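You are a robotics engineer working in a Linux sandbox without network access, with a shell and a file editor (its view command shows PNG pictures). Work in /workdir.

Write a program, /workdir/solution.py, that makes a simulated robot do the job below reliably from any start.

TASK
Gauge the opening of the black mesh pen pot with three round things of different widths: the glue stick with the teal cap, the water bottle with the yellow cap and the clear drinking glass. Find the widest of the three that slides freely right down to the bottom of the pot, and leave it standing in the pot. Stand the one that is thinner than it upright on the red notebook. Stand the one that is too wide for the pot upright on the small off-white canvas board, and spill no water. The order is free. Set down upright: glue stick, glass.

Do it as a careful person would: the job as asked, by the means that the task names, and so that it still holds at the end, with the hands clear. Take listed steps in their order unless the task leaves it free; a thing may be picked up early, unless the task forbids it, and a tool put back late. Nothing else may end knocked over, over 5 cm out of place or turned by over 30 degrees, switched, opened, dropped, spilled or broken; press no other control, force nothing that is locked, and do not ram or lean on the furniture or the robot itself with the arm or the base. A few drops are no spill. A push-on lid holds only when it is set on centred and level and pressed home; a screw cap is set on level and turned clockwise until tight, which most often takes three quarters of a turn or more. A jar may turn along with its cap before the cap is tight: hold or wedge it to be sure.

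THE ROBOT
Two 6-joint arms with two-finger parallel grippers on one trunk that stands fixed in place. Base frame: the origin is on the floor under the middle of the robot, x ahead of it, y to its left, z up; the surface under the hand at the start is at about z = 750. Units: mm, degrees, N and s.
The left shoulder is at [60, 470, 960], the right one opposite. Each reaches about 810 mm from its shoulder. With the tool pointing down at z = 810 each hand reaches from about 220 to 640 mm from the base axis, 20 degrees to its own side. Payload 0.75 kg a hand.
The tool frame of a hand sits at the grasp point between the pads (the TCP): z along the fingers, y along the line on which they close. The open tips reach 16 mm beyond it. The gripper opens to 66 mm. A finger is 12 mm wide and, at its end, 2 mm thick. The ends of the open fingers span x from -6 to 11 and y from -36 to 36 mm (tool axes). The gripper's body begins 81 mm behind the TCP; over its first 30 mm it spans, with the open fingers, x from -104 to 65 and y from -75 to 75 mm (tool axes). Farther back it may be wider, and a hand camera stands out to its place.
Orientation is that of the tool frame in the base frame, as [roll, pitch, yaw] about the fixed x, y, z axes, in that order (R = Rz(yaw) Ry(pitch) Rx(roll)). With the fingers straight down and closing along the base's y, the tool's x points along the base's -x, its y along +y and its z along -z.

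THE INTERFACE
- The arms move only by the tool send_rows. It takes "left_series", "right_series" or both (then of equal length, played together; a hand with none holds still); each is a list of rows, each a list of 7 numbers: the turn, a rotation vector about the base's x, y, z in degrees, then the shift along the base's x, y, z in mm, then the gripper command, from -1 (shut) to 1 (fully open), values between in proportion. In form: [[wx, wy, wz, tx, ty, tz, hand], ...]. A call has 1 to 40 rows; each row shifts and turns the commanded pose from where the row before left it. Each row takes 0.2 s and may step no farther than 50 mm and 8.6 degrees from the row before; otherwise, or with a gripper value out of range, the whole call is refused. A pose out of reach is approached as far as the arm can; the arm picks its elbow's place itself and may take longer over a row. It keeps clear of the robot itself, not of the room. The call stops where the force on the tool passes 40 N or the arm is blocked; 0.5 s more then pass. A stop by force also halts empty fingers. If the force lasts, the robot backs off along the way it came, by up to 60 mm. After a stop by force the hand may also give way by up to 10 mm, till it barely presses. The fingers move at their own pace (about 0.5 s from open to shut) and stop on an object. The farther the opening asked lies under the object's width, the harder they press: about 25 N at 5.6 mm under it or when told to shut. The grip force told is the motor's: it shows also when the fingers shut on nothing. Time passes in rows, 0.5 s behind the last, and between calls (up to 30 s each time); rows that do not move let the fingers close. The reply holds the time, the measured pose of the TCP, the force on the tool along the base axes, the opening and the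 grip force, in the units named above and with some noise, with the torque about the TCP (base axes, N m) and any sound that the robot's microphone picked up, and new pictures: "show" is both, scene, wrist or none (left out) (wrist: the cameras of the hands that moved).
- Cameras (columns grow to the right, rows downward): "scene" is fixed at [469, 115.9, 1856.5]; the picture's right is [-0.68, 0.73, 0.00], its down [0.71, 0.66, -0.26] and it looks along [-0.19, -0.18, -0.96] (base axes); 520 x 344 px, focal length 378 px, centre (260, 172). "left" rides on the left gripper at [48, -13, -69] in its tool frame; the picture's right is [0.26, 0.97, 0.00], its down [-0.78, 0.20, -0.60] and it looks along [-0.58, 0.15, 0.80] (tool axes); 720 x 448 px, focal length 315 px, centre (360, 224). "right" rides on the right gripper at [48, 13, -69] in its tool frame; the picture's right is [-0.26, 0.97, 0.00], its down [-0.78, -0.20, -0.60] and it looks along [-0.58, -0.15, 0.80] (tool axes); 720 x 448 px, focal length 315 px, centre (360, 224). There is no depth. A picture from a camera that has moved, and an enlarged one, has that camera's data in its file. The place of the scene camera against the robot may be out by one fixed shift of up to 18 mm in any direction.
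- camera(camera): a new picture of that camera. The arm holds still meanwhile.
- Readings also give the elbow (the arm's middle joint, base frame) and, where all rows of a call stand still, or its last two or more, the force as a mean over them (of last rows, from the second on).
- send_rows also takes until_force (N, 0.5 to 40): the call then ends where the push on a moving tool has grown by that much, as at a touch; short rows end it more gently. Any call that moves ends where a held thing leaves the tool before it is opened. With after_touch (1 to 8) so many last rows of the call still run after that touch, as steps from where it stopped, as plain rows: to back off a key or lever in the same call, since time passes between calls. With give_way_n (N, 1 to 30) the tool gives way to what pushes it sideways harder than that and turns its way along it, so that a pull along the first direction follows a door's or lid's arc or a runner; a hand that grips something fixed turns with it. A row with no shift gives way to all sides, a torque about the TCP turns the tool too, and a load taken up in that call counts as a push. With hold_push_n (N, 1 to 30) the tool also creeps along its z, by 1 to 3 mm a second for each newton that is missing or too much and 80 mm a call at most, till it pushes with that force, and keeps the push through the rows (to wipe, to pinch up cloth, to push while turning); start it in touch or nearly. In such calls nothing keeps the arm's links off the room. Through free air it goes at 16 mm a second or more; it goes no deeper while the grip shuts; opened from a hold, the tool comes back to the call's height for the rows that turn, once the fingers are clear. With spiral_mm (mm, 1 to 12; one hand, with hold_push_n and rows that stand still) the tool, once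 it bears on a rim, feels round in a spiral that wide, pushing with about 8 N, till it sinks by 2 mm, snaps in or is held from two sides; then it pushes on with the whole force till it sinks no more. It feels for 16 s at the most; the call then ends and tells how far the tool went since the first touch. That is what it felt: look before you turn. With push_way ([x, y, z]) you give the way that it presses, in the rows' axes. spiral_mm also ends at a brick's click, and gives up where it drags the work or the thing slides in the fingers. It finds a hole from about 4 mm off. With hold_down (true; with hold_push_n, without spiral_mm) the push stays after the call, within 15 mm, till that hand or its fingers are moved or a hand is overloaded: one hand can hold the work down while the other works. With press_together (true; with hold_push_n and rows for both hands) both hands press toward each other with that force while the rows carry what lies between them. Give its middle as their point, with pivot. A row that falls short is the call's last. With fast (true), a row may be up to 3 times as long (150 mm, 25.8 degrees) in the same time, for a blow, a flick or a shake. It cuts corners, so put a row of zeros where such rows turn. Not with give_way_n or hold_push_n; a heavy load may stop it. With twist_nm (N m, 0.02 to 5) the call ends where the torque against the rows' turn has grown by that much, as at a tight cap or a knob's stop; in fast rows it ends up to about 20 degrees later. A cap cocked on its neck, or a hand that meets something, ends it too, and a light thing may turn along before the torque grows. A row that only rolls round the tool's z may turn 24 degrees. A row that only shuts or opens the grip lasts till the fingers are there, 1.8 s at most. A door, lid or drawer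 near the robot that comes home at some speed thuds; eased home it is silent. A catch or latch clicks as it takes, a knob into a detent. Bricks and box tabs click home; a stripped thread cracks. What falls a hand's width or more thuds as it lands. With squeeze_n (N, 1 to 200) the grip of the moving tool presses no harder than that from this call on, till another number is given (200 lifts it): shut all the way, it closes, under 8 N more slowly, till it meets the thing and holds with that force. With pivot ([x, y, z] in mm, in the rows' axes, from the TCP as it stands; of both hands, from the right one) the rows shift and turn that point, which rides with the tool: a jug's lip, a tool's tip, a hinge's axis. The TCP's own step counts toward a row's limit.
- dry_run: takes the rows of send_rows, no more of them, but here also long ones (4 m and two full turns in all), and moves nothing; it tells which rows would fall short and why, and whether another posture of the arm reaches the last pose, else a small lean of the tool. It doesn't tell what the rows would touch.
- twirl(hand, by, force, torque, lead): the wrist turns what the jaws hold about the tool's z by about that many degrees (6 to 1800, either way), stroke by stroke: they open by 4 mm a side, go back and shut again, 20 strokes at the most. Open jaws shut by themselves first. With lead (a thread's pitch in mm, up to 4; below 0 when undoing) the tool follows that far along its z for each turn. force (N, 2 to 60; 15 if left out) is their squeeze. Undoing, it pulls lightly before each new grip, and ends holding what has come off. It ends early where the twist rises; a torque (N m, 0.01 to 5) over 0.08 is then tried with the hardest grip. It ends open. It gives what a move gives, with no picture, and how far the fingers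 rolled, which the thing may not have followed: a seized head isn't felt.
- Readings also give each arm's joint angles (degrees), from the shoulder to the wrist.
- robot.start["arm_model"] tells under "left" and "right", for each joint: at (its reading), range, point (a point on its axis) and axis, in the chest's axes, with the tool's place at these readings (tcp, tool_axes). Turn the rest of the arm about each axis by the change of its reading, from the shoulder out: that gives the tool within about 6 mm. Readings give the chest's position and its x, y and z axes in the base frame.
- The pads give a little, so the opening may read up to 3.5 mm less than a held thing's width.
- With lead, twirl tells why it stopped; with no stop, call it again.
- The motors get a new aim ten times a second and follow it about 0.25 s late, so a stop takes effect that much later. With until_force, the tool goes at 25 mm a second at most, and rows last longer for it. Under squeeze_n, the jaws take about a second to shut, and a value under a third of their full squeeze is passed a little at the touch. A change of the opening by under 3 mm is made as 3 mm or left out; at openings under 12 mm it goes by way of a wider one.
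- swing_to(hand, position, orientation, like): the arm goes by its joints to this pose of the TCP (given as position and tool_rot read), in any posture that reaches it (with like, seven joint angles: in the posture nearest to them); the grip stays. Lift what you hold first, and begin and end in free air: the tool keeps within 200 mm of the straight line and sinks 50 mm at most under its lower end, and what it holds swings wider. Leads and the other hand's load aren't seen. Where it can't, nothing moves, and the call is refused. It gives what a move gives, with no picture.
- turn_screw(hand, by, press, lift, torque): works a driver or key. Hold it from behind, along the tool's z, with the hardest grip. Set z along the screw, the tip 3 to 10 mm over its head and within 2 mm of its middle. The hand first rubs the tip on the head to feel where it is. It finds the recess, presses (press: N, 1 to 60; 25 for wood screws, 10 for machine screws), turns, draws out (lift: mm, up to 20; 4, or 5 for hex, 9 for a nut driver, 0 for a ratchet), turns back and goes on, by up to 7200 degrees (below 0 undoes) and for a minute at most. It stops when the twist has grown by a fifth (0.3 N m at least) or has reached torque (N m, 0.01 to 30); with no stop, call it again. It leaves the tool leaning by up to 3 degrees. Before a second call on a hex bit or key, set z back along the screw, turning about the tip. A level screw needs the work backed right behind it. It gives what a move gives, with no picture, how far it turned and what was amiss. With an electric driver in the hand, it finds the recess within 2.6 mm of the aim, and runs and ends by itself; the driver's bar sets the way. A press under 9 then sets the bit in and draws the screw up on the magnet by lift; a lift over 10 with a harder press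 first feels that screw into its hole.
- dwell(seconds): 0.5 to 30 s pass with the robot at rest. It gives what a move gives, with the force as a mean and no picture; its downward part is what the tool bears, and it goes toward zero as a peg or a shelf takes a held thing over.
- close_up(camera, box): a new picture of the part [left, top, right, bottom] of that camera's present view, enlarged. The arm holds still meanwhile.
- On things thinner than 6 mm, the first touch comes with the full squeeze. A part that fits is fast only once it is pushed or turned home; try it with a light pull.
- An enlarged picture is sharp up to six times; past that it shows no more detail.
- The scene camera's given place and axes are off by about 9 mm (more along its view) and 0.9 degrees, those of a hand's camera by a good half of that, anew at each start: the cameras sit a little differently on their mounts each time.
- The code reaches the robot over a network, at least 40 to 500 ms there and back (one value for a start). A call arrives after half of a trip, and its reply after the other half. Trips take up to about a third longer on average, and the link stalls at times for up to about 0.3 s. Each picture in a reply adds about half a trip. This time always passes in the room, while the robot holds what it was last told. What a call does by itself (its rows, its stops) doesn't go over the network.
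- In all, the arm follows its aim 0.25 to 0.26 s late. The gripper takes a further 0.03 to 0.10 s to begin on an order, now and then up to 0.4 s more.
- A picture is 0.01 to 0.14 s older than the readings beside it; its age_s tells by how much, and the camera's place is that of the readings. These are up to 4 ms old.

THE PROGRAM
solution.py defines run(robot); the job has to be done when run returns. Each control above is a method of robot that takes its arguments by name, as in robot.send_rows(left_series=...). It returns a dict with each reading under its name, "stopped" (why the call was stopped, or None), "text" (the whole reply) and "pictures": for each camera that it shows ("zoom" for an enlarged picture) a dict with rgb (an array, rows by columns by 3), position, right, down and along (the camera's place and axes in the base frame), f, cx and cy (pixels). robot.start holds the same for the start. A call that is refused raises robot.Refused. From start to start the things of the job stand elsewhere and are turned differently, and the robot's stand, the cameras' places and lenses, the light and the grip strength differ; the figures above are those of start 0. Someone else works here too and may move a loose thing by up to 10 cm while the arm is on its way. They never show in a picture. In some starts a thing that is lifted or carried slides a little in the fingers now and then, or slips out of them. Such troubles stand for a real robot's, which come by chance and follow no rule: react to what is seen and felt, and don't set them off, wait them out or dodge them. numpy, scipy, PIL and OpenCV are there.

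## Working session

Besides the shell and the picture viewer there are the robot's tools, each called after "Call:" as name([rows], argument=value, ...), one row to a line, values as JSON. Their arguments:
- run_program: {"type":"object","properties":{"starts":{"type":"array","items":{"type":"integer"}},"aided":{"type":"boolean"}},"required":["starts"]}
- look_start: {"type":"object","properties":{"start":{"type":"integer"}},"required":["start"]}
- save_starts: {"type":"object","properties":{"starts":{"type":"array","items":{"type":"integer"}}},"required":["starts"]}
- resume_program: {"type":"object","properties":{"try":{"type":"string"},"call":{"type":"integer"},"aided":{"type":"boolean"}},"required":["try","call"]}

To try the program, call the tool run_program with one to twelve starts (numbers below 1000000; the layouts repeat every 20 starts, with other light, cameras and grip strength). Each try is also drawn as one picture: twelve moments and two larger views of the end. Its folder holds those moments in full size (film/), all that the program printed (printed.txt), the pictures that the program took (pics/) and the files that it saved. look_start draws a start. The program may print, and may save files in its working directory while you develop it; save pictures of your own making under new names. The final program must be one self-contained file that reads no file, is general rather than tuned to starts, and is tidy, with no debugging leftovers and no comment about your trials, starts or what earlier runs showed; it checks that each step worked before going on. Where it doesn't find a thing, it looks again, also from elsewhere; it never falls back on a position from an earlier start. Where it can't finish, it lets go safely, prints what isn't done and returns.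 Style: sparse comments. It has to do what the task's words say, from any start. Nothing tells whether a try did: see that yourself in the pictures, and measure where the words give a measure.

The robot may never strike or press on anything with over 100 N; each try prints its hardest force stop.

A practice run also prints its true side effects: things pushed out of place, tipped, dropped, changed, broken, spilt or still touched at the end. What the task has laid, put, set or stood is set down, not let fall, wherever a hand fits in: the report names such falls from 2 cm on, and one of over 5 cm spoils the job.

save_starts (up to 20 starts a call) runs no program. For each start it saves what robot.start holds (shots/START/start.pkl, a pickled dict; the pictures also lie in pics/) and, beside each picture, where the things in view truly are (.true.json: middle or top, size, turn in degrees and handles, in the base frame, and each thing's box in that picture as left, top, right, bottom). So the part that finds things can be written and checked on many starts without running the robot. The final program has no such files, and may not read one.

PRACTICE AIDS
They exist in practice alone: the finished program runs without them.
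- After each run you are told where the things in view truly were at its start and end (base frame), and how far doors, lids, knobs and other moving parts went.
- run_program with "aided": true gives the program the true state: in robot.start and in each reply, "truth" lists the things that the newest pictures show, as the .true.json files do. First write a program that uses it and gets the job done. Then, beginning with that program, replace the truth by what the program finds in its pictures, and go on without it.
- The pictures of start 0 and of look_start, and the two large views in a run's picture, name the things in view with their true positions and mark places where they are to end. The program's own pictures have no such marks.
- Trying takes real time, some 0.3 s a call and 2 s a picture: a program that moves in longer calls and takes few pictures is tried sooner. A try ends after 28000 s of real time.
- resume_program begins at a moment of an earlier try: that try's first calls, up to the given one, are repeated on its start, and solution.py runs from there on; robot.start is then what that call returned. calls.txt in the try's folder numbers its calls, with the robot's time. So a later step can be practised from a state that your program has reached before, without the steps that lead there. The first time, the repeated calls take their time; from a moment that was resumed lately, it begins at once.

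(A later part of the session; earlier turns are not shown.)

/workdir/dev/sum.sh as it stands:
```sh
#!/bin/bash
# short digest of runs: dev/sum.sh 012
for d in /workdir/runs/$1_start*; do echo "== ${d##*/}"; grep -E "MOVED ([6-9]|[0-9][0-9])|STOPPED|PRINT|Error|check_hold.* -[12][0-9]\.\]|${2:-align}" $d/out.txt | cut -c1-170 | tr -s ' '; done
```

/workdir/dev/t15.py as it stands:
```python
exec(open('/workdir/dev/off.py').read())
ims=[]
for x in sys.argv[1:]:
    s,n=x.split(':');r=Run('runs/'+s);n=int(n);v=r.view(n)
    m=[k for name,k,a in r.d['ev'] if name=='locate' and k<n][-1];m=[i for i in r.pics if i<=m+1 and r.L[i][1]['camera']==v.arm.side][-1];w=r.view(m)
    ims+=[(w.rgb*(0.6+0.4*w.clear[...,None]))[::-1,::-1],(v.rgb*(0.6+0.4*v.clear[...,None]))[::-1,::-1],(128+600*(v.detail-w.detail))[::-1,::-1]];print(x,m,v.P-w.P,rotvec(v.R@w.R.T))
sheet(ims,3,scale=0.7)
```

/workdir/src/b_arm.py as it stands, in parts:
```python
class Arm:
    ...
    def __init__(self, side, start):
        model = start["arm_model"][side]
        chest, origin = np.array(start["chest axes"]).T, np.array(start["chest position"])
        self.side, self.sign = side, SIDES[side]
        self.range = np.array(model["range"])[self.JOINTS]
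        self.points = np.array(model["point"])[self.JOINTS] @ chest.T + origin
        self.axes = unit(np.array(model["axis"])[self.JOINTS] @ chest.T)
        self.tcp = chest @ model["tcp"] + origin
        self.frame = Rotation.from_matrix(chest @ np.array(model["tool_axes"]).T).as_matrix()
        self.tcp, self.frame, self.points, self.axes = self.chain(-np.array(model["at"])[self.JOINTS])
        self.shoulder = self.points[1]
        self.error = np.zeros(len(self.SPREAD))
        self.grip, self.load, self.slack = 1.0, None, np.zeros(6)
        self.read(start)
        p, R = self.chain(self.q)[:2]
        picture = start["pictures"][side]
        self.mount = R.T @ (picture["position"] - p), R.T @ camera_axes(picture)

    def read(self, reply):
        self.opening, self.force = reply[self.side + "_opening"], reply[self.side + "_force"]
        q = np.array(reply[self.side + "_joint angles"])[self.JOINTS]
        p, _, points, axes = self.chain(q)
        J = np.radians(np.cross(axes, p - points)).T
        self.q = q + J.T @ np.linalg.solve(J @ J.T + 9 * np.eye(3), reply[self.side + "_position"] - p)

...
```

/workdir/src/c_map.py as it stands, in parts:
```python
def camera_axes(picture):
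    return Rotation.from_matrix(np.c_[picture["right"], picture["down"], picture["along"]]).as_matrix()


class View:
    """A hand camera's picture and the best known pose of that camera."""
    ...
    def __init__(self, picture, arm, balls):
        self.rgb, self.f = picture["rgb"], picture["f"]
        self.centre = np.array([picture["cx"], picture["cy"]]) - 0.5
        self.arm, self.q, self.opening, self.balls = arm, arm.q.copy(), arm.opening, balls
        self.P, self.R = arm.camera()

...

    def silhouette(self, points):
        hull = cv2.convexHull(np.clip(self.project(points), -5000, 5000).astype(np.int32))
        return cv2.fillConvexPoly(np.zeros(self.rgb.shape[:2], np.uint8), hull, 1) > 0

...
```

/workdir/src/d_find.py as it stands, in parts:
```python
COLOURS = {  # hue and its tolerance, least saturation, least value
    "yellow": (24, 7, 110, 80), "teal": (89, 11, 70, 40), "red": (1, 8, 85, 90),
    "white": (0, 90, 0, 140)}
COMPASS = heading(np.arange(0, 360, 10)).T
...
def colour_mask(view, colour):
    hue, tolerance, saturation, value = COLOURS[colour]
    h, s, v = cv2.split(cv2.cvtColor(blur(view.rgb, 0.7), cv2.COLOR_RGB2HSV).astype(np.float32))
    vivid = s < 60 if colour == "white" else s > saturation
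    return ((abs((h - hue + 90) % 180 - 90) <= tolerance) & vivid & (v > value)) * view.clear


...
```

View /workdir/v/a.png

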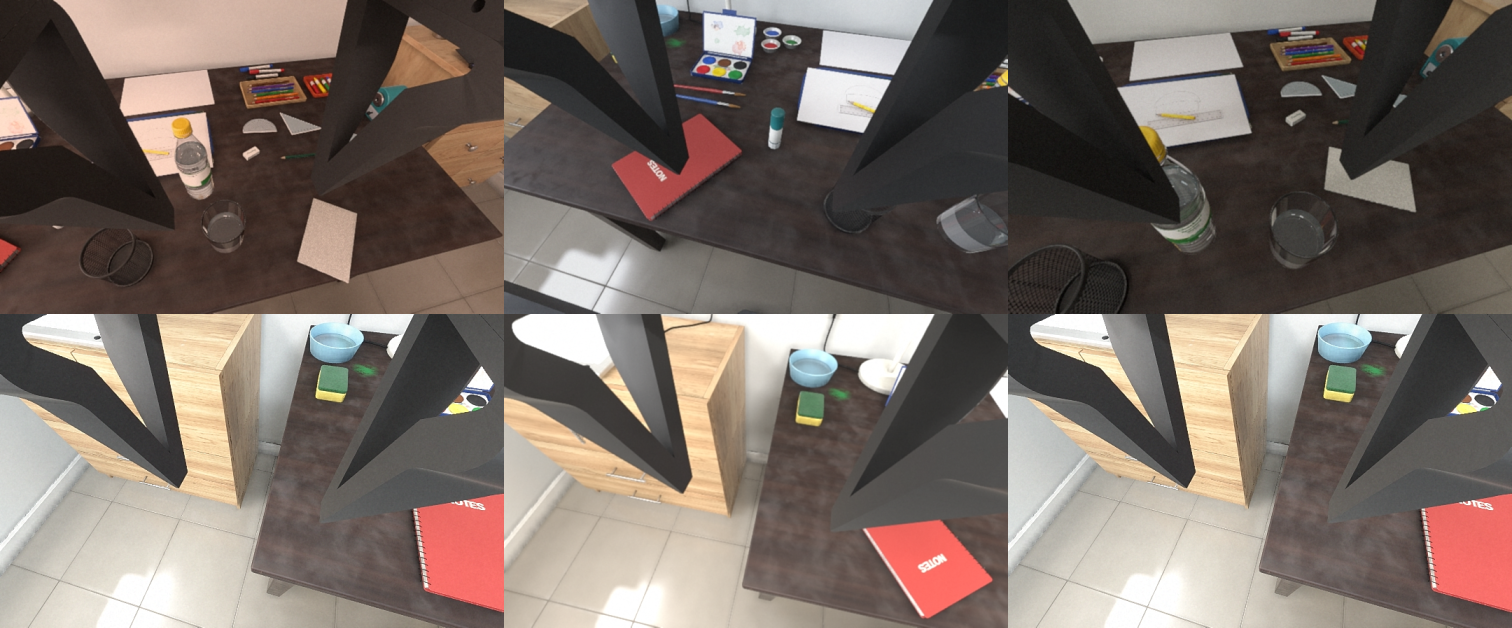

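```bash
cd /workdir && python3 - <<'E'
def sub(path,a,b,n=1):
    s=open(path).read();assert s.count(a)>=1,(path,a);open(path,'w').write(s.replace(a,b) if n==0 else s.replace(a,b,n))
sub('src/b_arm.py','''        self.mount = R.T @ (picture["position"] - p), R.T @ camera_axes(picture)
''','''        self.mount = R.T @ (picture["position"] - p), R.T @ camera_axes(picture)
        self.tint = np.ones(3)
        self.tint = View(picture, self, []).finger_tint()
''')
sub('src/c_map.py','''        self.rgb, self.f = picture["rgb"], picture["f"]
''','''        self.rgb, self.f = np.clip(picture["rgb"] / arm.tint + 0.5, 0, 255).astype(np.uint8), picture["f"]
''')
sub('src/c_map.py','''    def silhouette(self''','''    def finger_tint(self):
        """The colour cast, as the grey fingers show it."""
        pixels = self.rgb[cv2.dilate(self.clear, np.ones((25, 25))) == 0].astype(float)
        colour = pixels[pixels.sum(1) <= np.percentile(pixels.sum(1), 70)].mean(0) + 1
        return np.clip(colour / colour.mean(), 0.8, 1.25)

    def silhouette(self''')
sub('src/d_find.py','"white": (0, 90, 0, 140)','"white": (0, 90, 0, 130)')
sub('src/d_find.py','(24, 7, 110, 80), "teal": (89, 11','(24, 7, 110, 80), "teal": (91, 11')
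sub('src/d_find.py','s < 60 if','s < 70 if')
E
python3 dev/t21.py | sed 's/np.float64//g'; cat src/*.py dev/log.py > solution.py
```

```text
yellow 46 (24, 7, 110, 80)
[[ 78.1  90.1  94.4  98.3  98.7]
 [ -1.   -1.    0.    1.    5. ]
 [165.  170.2 193.  202.  205. ]
 [149.  183.2 217.5 240.  249. ]]
[('231l', (0.78), 5, 178, 236, 1824), ('0r', (0.9), 2, 166, 228, 655), ('14r', (0.9), 0, 182, 214, 1463), ('15r', (0.9), -1, 169, 149, 297), ('214r', (0.9), 0, 181, 239, 1396)]
teal 83 (91, 11, 70, 40)
[[ 94.7  95.4  97.3  98.4  98.6]
 [ -1.    0.    1.    2.    2. ]
 [127.  130.  136.  141.  156. ]
 [ 92.  101.3 130.  151.  161. ]]
[('244r', (0.95), 2, 156, 115, 208), ('247l', (0.95), 1, 130, 124, 494), ('214l', (0.95), 1, 132, 128, 1032), ('16l', (0.95), 1, 130, 126, 739), ('208r', (0.95), 1, 136, 123, 1184)]
red 46 (1, 8, 85, 90)
[[ 95.3  95.7  96.7  98.2  98.4]
 [ -1.   -0.8   0.    0.    0. ]
 [136.  138.2 146.  149.  154. ]
 [129.  149.  184.5 210.  244. ]]
[('215l', (0.95), 0, 146, 244, 10434), ('212l', (0.95), 0, 141, 218, 18480), ('252l', (0.96), 0, 146, 204, 8184), ('250l', (0.96), 0, 138, 190, 24387), ('232l', (0.96), 0, 146, 162, 18897)]
white 63 (0, 90, 0, 130)
[[ 85.6  93.   98.   98.4  98.7]
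 [-84.   15.3  45.   70.   78. ]
 [  4.    4.    7.   10.   19. ]
 [167.  173.2 203.  227.  250. ]]
[('243r', (0.86), 50, 4, 203, 14253), ('3r', (0.88), 70, 5, 204, 11064), ('211r', (0.92), 27, 11, 206, 10565), ('203r', (0.93), 77, 9, 227, 12460), ('11r', (0.94), 36, 6, 200, 10712)]
```

Call:
run_program(starts=[240,255,251,215,235,114], aided=true)

```text
start 240: the program ran to its end; ended at 550 s after 239 calls; force stops 0; side effects: none; picture: runs/025_start240/film.png
truly, at the start (base frame, mm): glue stick middle [527.0, 86.0, 798.0], turned 151.0 degrees; notebook middle [434.0, 262.0, 756.0], turned 57.0 degrees; water bottle middle [551.0, -213.0, 856.0], turned -4.0 degrees; pen pot middle [412.0, -69.0, 799.0], turned -174.0 degrees; brush water glass middle [424.0, -257.0, 796.0], turned 7.0 degrees; small canvas board middle [380.0, -470.0, 751.0], turned -35.0 degrees; lid middle [551.0, -213.0, 960.0], turned -4.0 degrees
truly, at the end (base frame, mm): glue stick middle [438.0, 259.0, 811.0], turned 162.0 degrees; notebook middle [434.0, 262.0, 756.0], turned 57.0 degrees; water bottle middle [416.0, -69.0, 860.0], turned 16.0 degrees; pen pot middle [414.0, -70.0, 799.0], turned -174.0 degrees; brush water glass middle [381.0, -472.0, 799.0], turned -23.0 degrees; small canvas board middle [380.0, -470.0, 751.0], turned -35.0 degrees; lid middle [416.0, -69.0, 964.0], turned 16.0 degrees; art brush middle [615.0, 300.0, 755.0], turned -91.0 degrees; white eraser middle [630.0, -355.0, 756.0], turned -65.0 degrees; art brush middle [655.0, 300.0, 755.0], turned -88.0 degrees; green soft lead pencil middle [595.0, -500.0, 754.0], turned 86.0 degrees
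truly, parts that move: watercolour box lid turns from 0 (shut) to 115 (open) degrees: 115 at the start, 115 to 115 on the way, 115 at the end; lamp shade turns from -50 (shut) to 50 (open) degrees: -0 at the start, -0 to -0 on the way, -0 at the end; right table drawer slides from 0 (shut) to 320 (open) mm: 0 at the start, 0 to 0 on the way, 0 at the end

start 255: the program ran to its end; ended at 1178 s after 526 calls; force stops 0; side effects: none; picture: runs/025_start255/film.png
truly, at the start (base frame, mm): glue stick middle [529.0, 125.0, 798.0], turned 124.0 degrees; notebook middle [441.0, 451.0, 756.0], turned 122.0 degrees; water bottle middle [425.0, -25.0, 856.0], turned -64.0 degrees; pen pot middle [371.0, 106.0, 799.0], turned -70.0 degrees; brush water glass middle [377.0, -164.0, 796.0], turned 104.0 degrees; small canvas board middle [459.0, -337.0, 751.0], turned 61.0 degrees; lid middle [425.0, -25.0, 960.0], turned -64.0 degrees; clear ruler middle [665.0, -21.0, 764.0], turned 92.0 degrees; white eraser middle [630.0, -255.0, 756.0], turned -65.0 degrees; short yellow pencil middle [676.0, -1.0, 768.0], turned 71.0 degrees
truly, at the end (base frame, mm): glue stick middle [443.0, 449.0, 811.0], turned 157.0 degrees; notebook middle [441.0, 451.0, 756.0], turned 122.0 degrees; water bottle middle [425.0, -25.0, 856.0], turned -64.0 degrees; pen pot middle [371.0, 106.0, 799.0], turned -70.0 degrees; brush water glass middle [377.0, -164.0, 796.0], turned 104.0 degrees; small canvas board middle [459.0, -337.0, 751.0], turned 61.0 degrees; lid middle [425.0, -25.0, 960.0], turned -64.0 degrees; art brush middle [615.0, 400.0, 755.0], turned -91.0 degrees; green soft lead pencil middle [595.0, -400.0, 754.0], turned 86.0 degrees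; white eraser middle [630.0, -255.0, 756.0], turned -65.0 degrees; art brush middle [655.0, 400.0, 755.0], turned -88.0 degrees
truly, parts that move: lamp shade turns from -50 (shut) to 50 (open) degrees: -0 at the start, -0 to -0 on the way, -0 at the end; watercolour box lid turns from 0 (shut) to 115 (open) degrees: 115 at the start, 115 to 115 on the way, 115 at the end; lamp switch slides from 0 (shut) to 3 (open) mm: -0 at the start, -0 to -0 on the way, -0 at the end; lamp arm turns from -25 (shut) to 45 (open) degrees: -0 at the start, -0 to -0 on the way, -0 at the end
Looking again: the notebook is not where it was
Looking again: the notebook is not where it was
Looking again: the notebook is not where it was
Looking again: the notebook is not where it was
Looking again: the notebook is not where it was
Looking again: the notebook is not where it was
Looking again: the notebook is not where it was
Looking again: the notebook is not where it was
Looking again: the glass is not where it was
Looking again: the notebook is not where it was
Looking again: the notebook is not where it was
Not done: glass, water bottle

start 251: the program ran to its end; ended at 508 s after 253 calls; force stops 0; side effects: none; picture: runs/025_start251/film.png
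truly, at the start (base frame, mm): glue stick middle [536.0, 173.0, 798.0], turned -60.0 degrees; notebook middle [438.0, 439.0, 756.0], turned -90.0 degrees; water bottle middle [368.0, 20.0, 856.0], turned -60.0 degrees; pen pot middle [409.0, 176.0, 799.0], turned -99.0 degrees; brush water glass middle [367.0, -258.0, 796.0], turned 107.0 degrees; small canvas board middle [401.0, -390.0, 751.0], turned -167.0 degrees; lid middle [368.0, 20.0, 960.0], turned -60.0 degrees
truly, at the end (base frame, mm): glue stick middle [433.0, 432.0, 811.0], turned -32.0 degrees; notebook middle [438.0, 439.0, 756.0], turned -90.0 degrees; water bottle middle [411.0, 176.0, 860.0], turned -43.0 degrees; pen pot middle [410.0, 177.0, 799.0], turned -100.0 degrees; brush water glass middle [403.0, -389.0, 799.0], turned 88.0 degrees; small canvas board middle [401.0, -390.0, 751.0], turned -167.0 degrees; lid middle [411.0, 176.0, 964.0], turned -43.0 degrees; art brush middle [615.0, 400.0, 755.0], turned -91.0 degrees; green soft lead pencil middle [595.0, -400.0, 754.0], turned 86.0 degrees; white eraser middle [630.0, -255.0, 756.0], turned -65.0 degrees; art brush middle [655.0, 400.0, 755.0], turned -88.0 degrees
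truly, parts that move: lamp shade turns from -50 (shut) to 50 (open) degrees: -0 at the start, -0 to -0 on the way, -0 at the end; watercolour box lid turns from 0 (shut) to 115 (open) degrees: 115 at the start, 115 to 115 on the way, 115 at the end; lamp switch slides from 0 (shut) to 3 (open) mm: -0 at the start, -0 to -0 on the way, -0 at the end; lamp arm turns from -25 (shut) to 45 (open) degrees: -0 at the start, -0 to -0 on the way, -0 at the end

start 215: the program ran to its end; ended at 642 s after 295 calls; force stops 0; side effects: none; picture: runs/025_start215/film.png
truly, at the start (base frame, mm): glue stick middle [529.0, 125.0, 798.0], turned 124.0 degrees; notebook middle [441.0, 451.0, 756.0], turned 122.0 degrees; water bottle middle [425.0, -25.0, 856.0], turned -64.0 degrees; pen pot middle [371.0, 106.0, 799.0], turned -70.0 degrees; brush water glass middle [377.0, -164.0, 796.0], turned 104.0 degrees; small canvas board middle [459.0, -337.0, 751.0], turned 61.0 degrees; lid middle [425.0, -25.0, 960.0], turned -64.0 degrees; clear ruler middle [665.0, -21.0, 764.0], turned 92.0 degrees; short yellow pencil middle [676.0, -1.0, 768.0], turned 71.0 degrees; white eraser middle [630.0, -255.0, 756.0], turned -65.0 degrees
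truly, at the end (base frame, mm): glue stick middle [442.0, 451.0, 811.0], turned 158.0 degrees; notebook middle [441.0, 451.0, 756.0], turned 122.0 degrees; water bottle middle [372.0, 105.0, 860.0], turned -49.0 degrees; pen pot middle [371.0, 106.0, 799.0], turned -70.0 degrees; brush water glass middle [462.0, -334.0, 799.0], turned 77.0 degrees; small canvas board middle [457.0, -336.0, 751.0], turned 61.0 degrees; lid middle [372.0, 105.0, 964.0], turned -49.0 degrees; art brush middle [615.0, 400.0, 755.0], turned -91.0 degrees; green soft lead pencil middle [595.0, -400.0, 754.0], turned 86.0 degrees; white eraser middle [630.0, -255.0, 756.0], turned -65.0 degrees; art brush middle [655.0, 400.0, 755.0], turned -88.0 degrees
truly, parts that move: lamp shade turns from -50 (shut) to 50 (open) degrees: -0 at the start, -0 to -0 on the way, -0 at the end; watercolour box lid turns from 0 (shut) to 115 (open) degrees: 115 at the start, 115 to 115 on the way, 115 at the end; shavings drawer slides from 0 (shut) to 50 (open) mm: 0 at the start, 0 to 0 on the way, 0 at the end; right table drawer slides from 0 (shut) to 320 (open) mm: 0 at the start, 0 to 0 on the way, 0 at the end
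Looking again: the glass is not where it was

start 235: the program ran to its end; ended at 497 s after 259 calls; force stops 0; side effects: none; picture: runs/025_start235/film.png
truly, at the start (base frame, mm): glue stick middle [529.0, 125.0, 798.0], turned 124.0 degrees; notebook middle [441.0, 451.0, 756.0], turned 122.0 degrees; water bottle middle [425.0, -25.0, 856.0], turned -64.0 degrees; pen pot middle [371.0, 106.0, 799.0], turned -70.0 degrees; brush water glass middle [377.0, -164.0, 796.0], turned 104.0 degrees; small canvas board middle [459.0, -337.0, 751.0], turned 61.0 degrees; lid middle [425.0, -25.0, 960.0], turned -64.0 degrees; clear ruler middle [665.0, -21.0, 764.0], turned 92.0 degrees; short yellow pencil middle [676.0, -1.0, 768.0], turned 71.0 degrees; white eraser middle [630.0, -255.0, 756.0], turned -65.0 degrees
truly, at the end (base frame, mm): glue stick middle [443.0, 451.0, 811.0], turned 158.0 degrees; notebook middle [441.0, 451.0, 756.0], turned 122.0 degrees; water bottle middle [373.0, 104.0, 860.0], turned -51.0 degrees; pen pot middle [371.0, 106.0, 799.0], turned -70.0 degrees; brush water glass middle [459.0, -336.0, 799.0], turned 76.0 degrees; small canvas board middle [459.0, -337.0, 751.0], turned 61.0 degrees; lid middle [373.0, 104.0, 964.0], turned -51.0 degrees; art brush middle [615.0, 400.0, 755.0], turned -91.0 degrees; green soft lead pencil middle [595.0, -400.0, 754.0], turned 86.0 degrees; white eraser middle [630.0, -255.0, 756.0], turned -65.0 degrees; art brush middle [655.0, 400.0, 755.0], turned -88.0 degrees
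truly, parts that move: lamp shade turns from -50 (shut) to 50 (open) degrees: -0 at the start, -0 to -0 on the way, -0 at the end; watercolour box lid turns from 0 (shut) to 115 (open) degrees: 115 at the start, 115 to 115 on the way, 115 at the end; shavings drawer slides from 0 (shut) to 50 (open) mm: 0 at the start, 0 to 0 on the way, 0 at the end; right table drawer slides from 0 (shut) to 320 (open) mm: 0 at the start, 0 to 0 on the way, 0 at the end

start 114: the program ran to its end; ended at 555 s after 259 calls; force stops 0; side effects: none; picture: runs/025_start114/film.png
truly, at the start (base frame, mm): glue stick middle [350.0, 85.0, 798.0], turned 138.0 degrees; notebook middle [484.0, 283.0, 756.0], turned -92.0 degrees; water bottle middle [515.0, -156.0, 856.0], turned -178.0 degrees; pen pot middle [471.0, 27.0, 799.0], turned 15.0 degrees; brush water glass middle [428.0, -102.0, 796.0], turned -93.0 degrees; small canvas board middle [467.0, -439.0, 751.0], turned 126.0 degrees; lid middle [515.0, -156.0, 960.0], turned -178.0 degrees; white eraser middle [630.0, -305.0, 756.0], turned -65.0 degrees
truly, at the end (base frame, mm): glue stick middle [483.0, 277.0, 811.0], turned 167.0 degrees; notebook middle [484.0, 283.0, 756.0], turned -92.0 degrees; water bottle middle [470.0, 28.0, 860.0], turned -166.0 degrees; pen pot middle [471.0, 27.0, 799.0], turned 15.0 degrees; brush water glass middle [464.0, -440.0, 799.0], turned -134.0 degrees; small canvas board middle [467.0, -439.0, 751.0], turned 126.0 degrees; lid middle [470.0, 28.0, 964.0], turned -166.0 degrees; art brush middle [615.0, 350.0, 755.0], turned -91.0 degrees; green soft lead pencil middle [595.0, -450.0, 754.0], turned 86.0 degrees; white eraser middle [630.0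, -305.0, 756.0], turned -65.0 degrees; art brush middle [655.0, 350.0, 755.0], turned -88.0 degrees
truly, parts that move: watercolour box lid turns from 0 (shut) to 115 (open) degrees: 115 at the start, 115 to 115 on the way, 115 at the end; lamp shade turns from -50 (shut) to 50 (open) degrees: -0 at the start, -0 to -0 on the way, -0 at the end
```

```bash
cd /workdir && dev/sum.sh 022 "align|lower|True o" | grep -v "check_hold.*False"
```

```text
== 022_start*grep: /workdir/runs/022_start*/out.txt: No such file or directory
```

```bash
cd /workdir && dev/sum.sh 025 "align|True o" | grep -v "check_hold.*False\|PRINT"; grep -h "disturbed.*-> ([a-z]\|TROUBLE the glass" runs/025_start255/out.txt runs/025_start215/out.txt | cut -c1-140; grep -B6 -m1 "TROUBLE the glass" runs/025_start215/out.txt | cut -c1-190
```

```text
== 025_start114
 439 c204 align right -> True -1.5/0.66 2.0/0.74 -0.5/0.69 -1.5/0.60 [ 4.1 -2.3] true [ 4. -1.]
== 025_start215
 209 c88 check_hold right -> True o 3.5 foot [ 429.5 -276.3 754.1] [ 2. -2. -20.]0.18
 495 c226 check_hold right -> True o 25.6 foot [418.5 -24.7 790.5] [-2. -1. -9.]0.10
 520 c238 align right -> True -2.0/0.59 1.5/0.82 -2.5/0.60 1.5/0.51 [2.9 3.2] true [3. 4.]
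== 025_start235
 241 c123 check_hold right -> True o 3.5 foot [ 373.1 -164.1 756.9] [ 1. 2. -11.]0.31
 396 c206 align right -> True -1.0/0.61 1.0/0.82 -1.5/0.63 1.0/0.52 [1.6 2.1] true [1. 2.]
== 025_start240
 426 c183 align right -> True -1.0/0.60 -2.0/0.57 -1.0/0.65 -4.0/0.45 [-0.8 -3. ] true [-3. -4.]
== 025_start251
 403 c199 align left -> True 0.0/0.64 -6.0/0.39 1.0/0.61 -8.5/0.64 [ 6.3 -7.3] true [ 5. -7.]
== 025_start255
 138 c65   disturbed left glue stick -> (glass) ttle 0.19 lass 0.55  pot 0.09 book 0.13 oard 0.06
 250 c119    disturbed right glass -> (notebook) tick 0.00 ttle 0.02  pot 0.06 book 0.21 oard 0.02
 331 c155    disturbed right glass -> (notebook) tick 0.00 ttle 0.02  pot 0.06 book 0.29 oard 0.03
 415 c192    disturbed right glass -> (notebook) tick 0.00 ttle 0.02  pot 0.05 book 0.27 oard 0.02
 496 c229    disturbed right glass -> (notebook) tick 0.00 ttle 0.02  pot 0.07 book 0.26 oard 0.03
 589 c267    disturbed right water bottle -> (notebook) tick 0.00 lass 0.04  pot 0.10 book 0.30 oard 0.00
 684 c307    disturbed right water bottle -> (notebook) tick 0.00 lass 0.06  pot 0.07 book 0.36 oard 0.00
 768 c344    disturbed right glass -> (notebook) tick 0.00 ttle 0.02  pot 0.07 book 0.35 oard 0.02
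 851 c381    disturbed right glass -> (notebook) tick 0.00 ttle 0.02  pot 0.06 book 0.30 oard 0.01
 942 c420    disturbed left water bottle -> (glass) tick 0.00 lass 0.60  pot 0.06 book 0.05 oard 0.03
 942 c420   confirm TROUBLE the glass is not where it was
 942 c420  pick TROUBLE the glass is not where it was
 942 c420 deliver TROUBLE the glass is not where it was
1028 c458    disturbed right glass -> (notebook) tick 0.00 ttle 0.03  pot 0.07 book 0.29 oard 0.02
1111 c494    disturbed right glass -> (notebook) tick 0.00 ttle 0.03  pot 0.07 book 0.34 oard 0.01
  98 c37     disturbed left glue stick -> (glass) ttle 0.11 lass 0.57  pot 0.06 book 0.04 oard 0.05
  98 c37    confirm TROUBLE the glass is not where it was
  98 c37   pick TROUBLE the glass is not where it was
  98 c37  deliver TROUBLE the glass is not where it was
   TRUE stick [529 125 750   0] book [441 451 750   0] bottle [425 -25 750   0] pot [371 106 750   0] glass [ 377 -164  750    0] board [ 459 -337  750    0]
  58 c28  gauge [18] -> {<<run_path>.Stick object at 0x7f15afdb1400>: <<run_path>.Flat object at 0x7f15afdb1940>, <<run_path>.Glass object at 0x7f15afdb16a0>: <<run_path>.Flat object at 0x7f
  58 c28  choose (glue stick glass water bottle) 0 -> plan(glue stick 33 left cost 2.0) 
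  95 c34     disturbed left glue stick -> () ttle 0.08 lass 0.08  pot 0.06 book 0.07 oard 0.04
  95 c34    confirm left glue stick -> [523.7 128.1 750.6] [-1.  2.  3.]0.33
  98 c37     disturbed left glue stick -> (glass) ttle 0.11 lass 0.57  pot 0.06 book 0.04 oard 0.05
  98 c37    confirm TROUBLE the glass is not where it was
```

```bash
cd /workdir && python3 dev/t15.py 025_start255:65 025_start255:155 025_start215:37
```

```text
025_start255:65 28 [-2.3 -2.8  4.4] [ 0.4 -0.8  0.4]
025_start255:155 150 [ 0.7 -0.   0.2] [0. 0. 0.]
025_start215:37 28 [-1.7 -2.1  2.5] [ 0.1 -0.5 -0.1]
```

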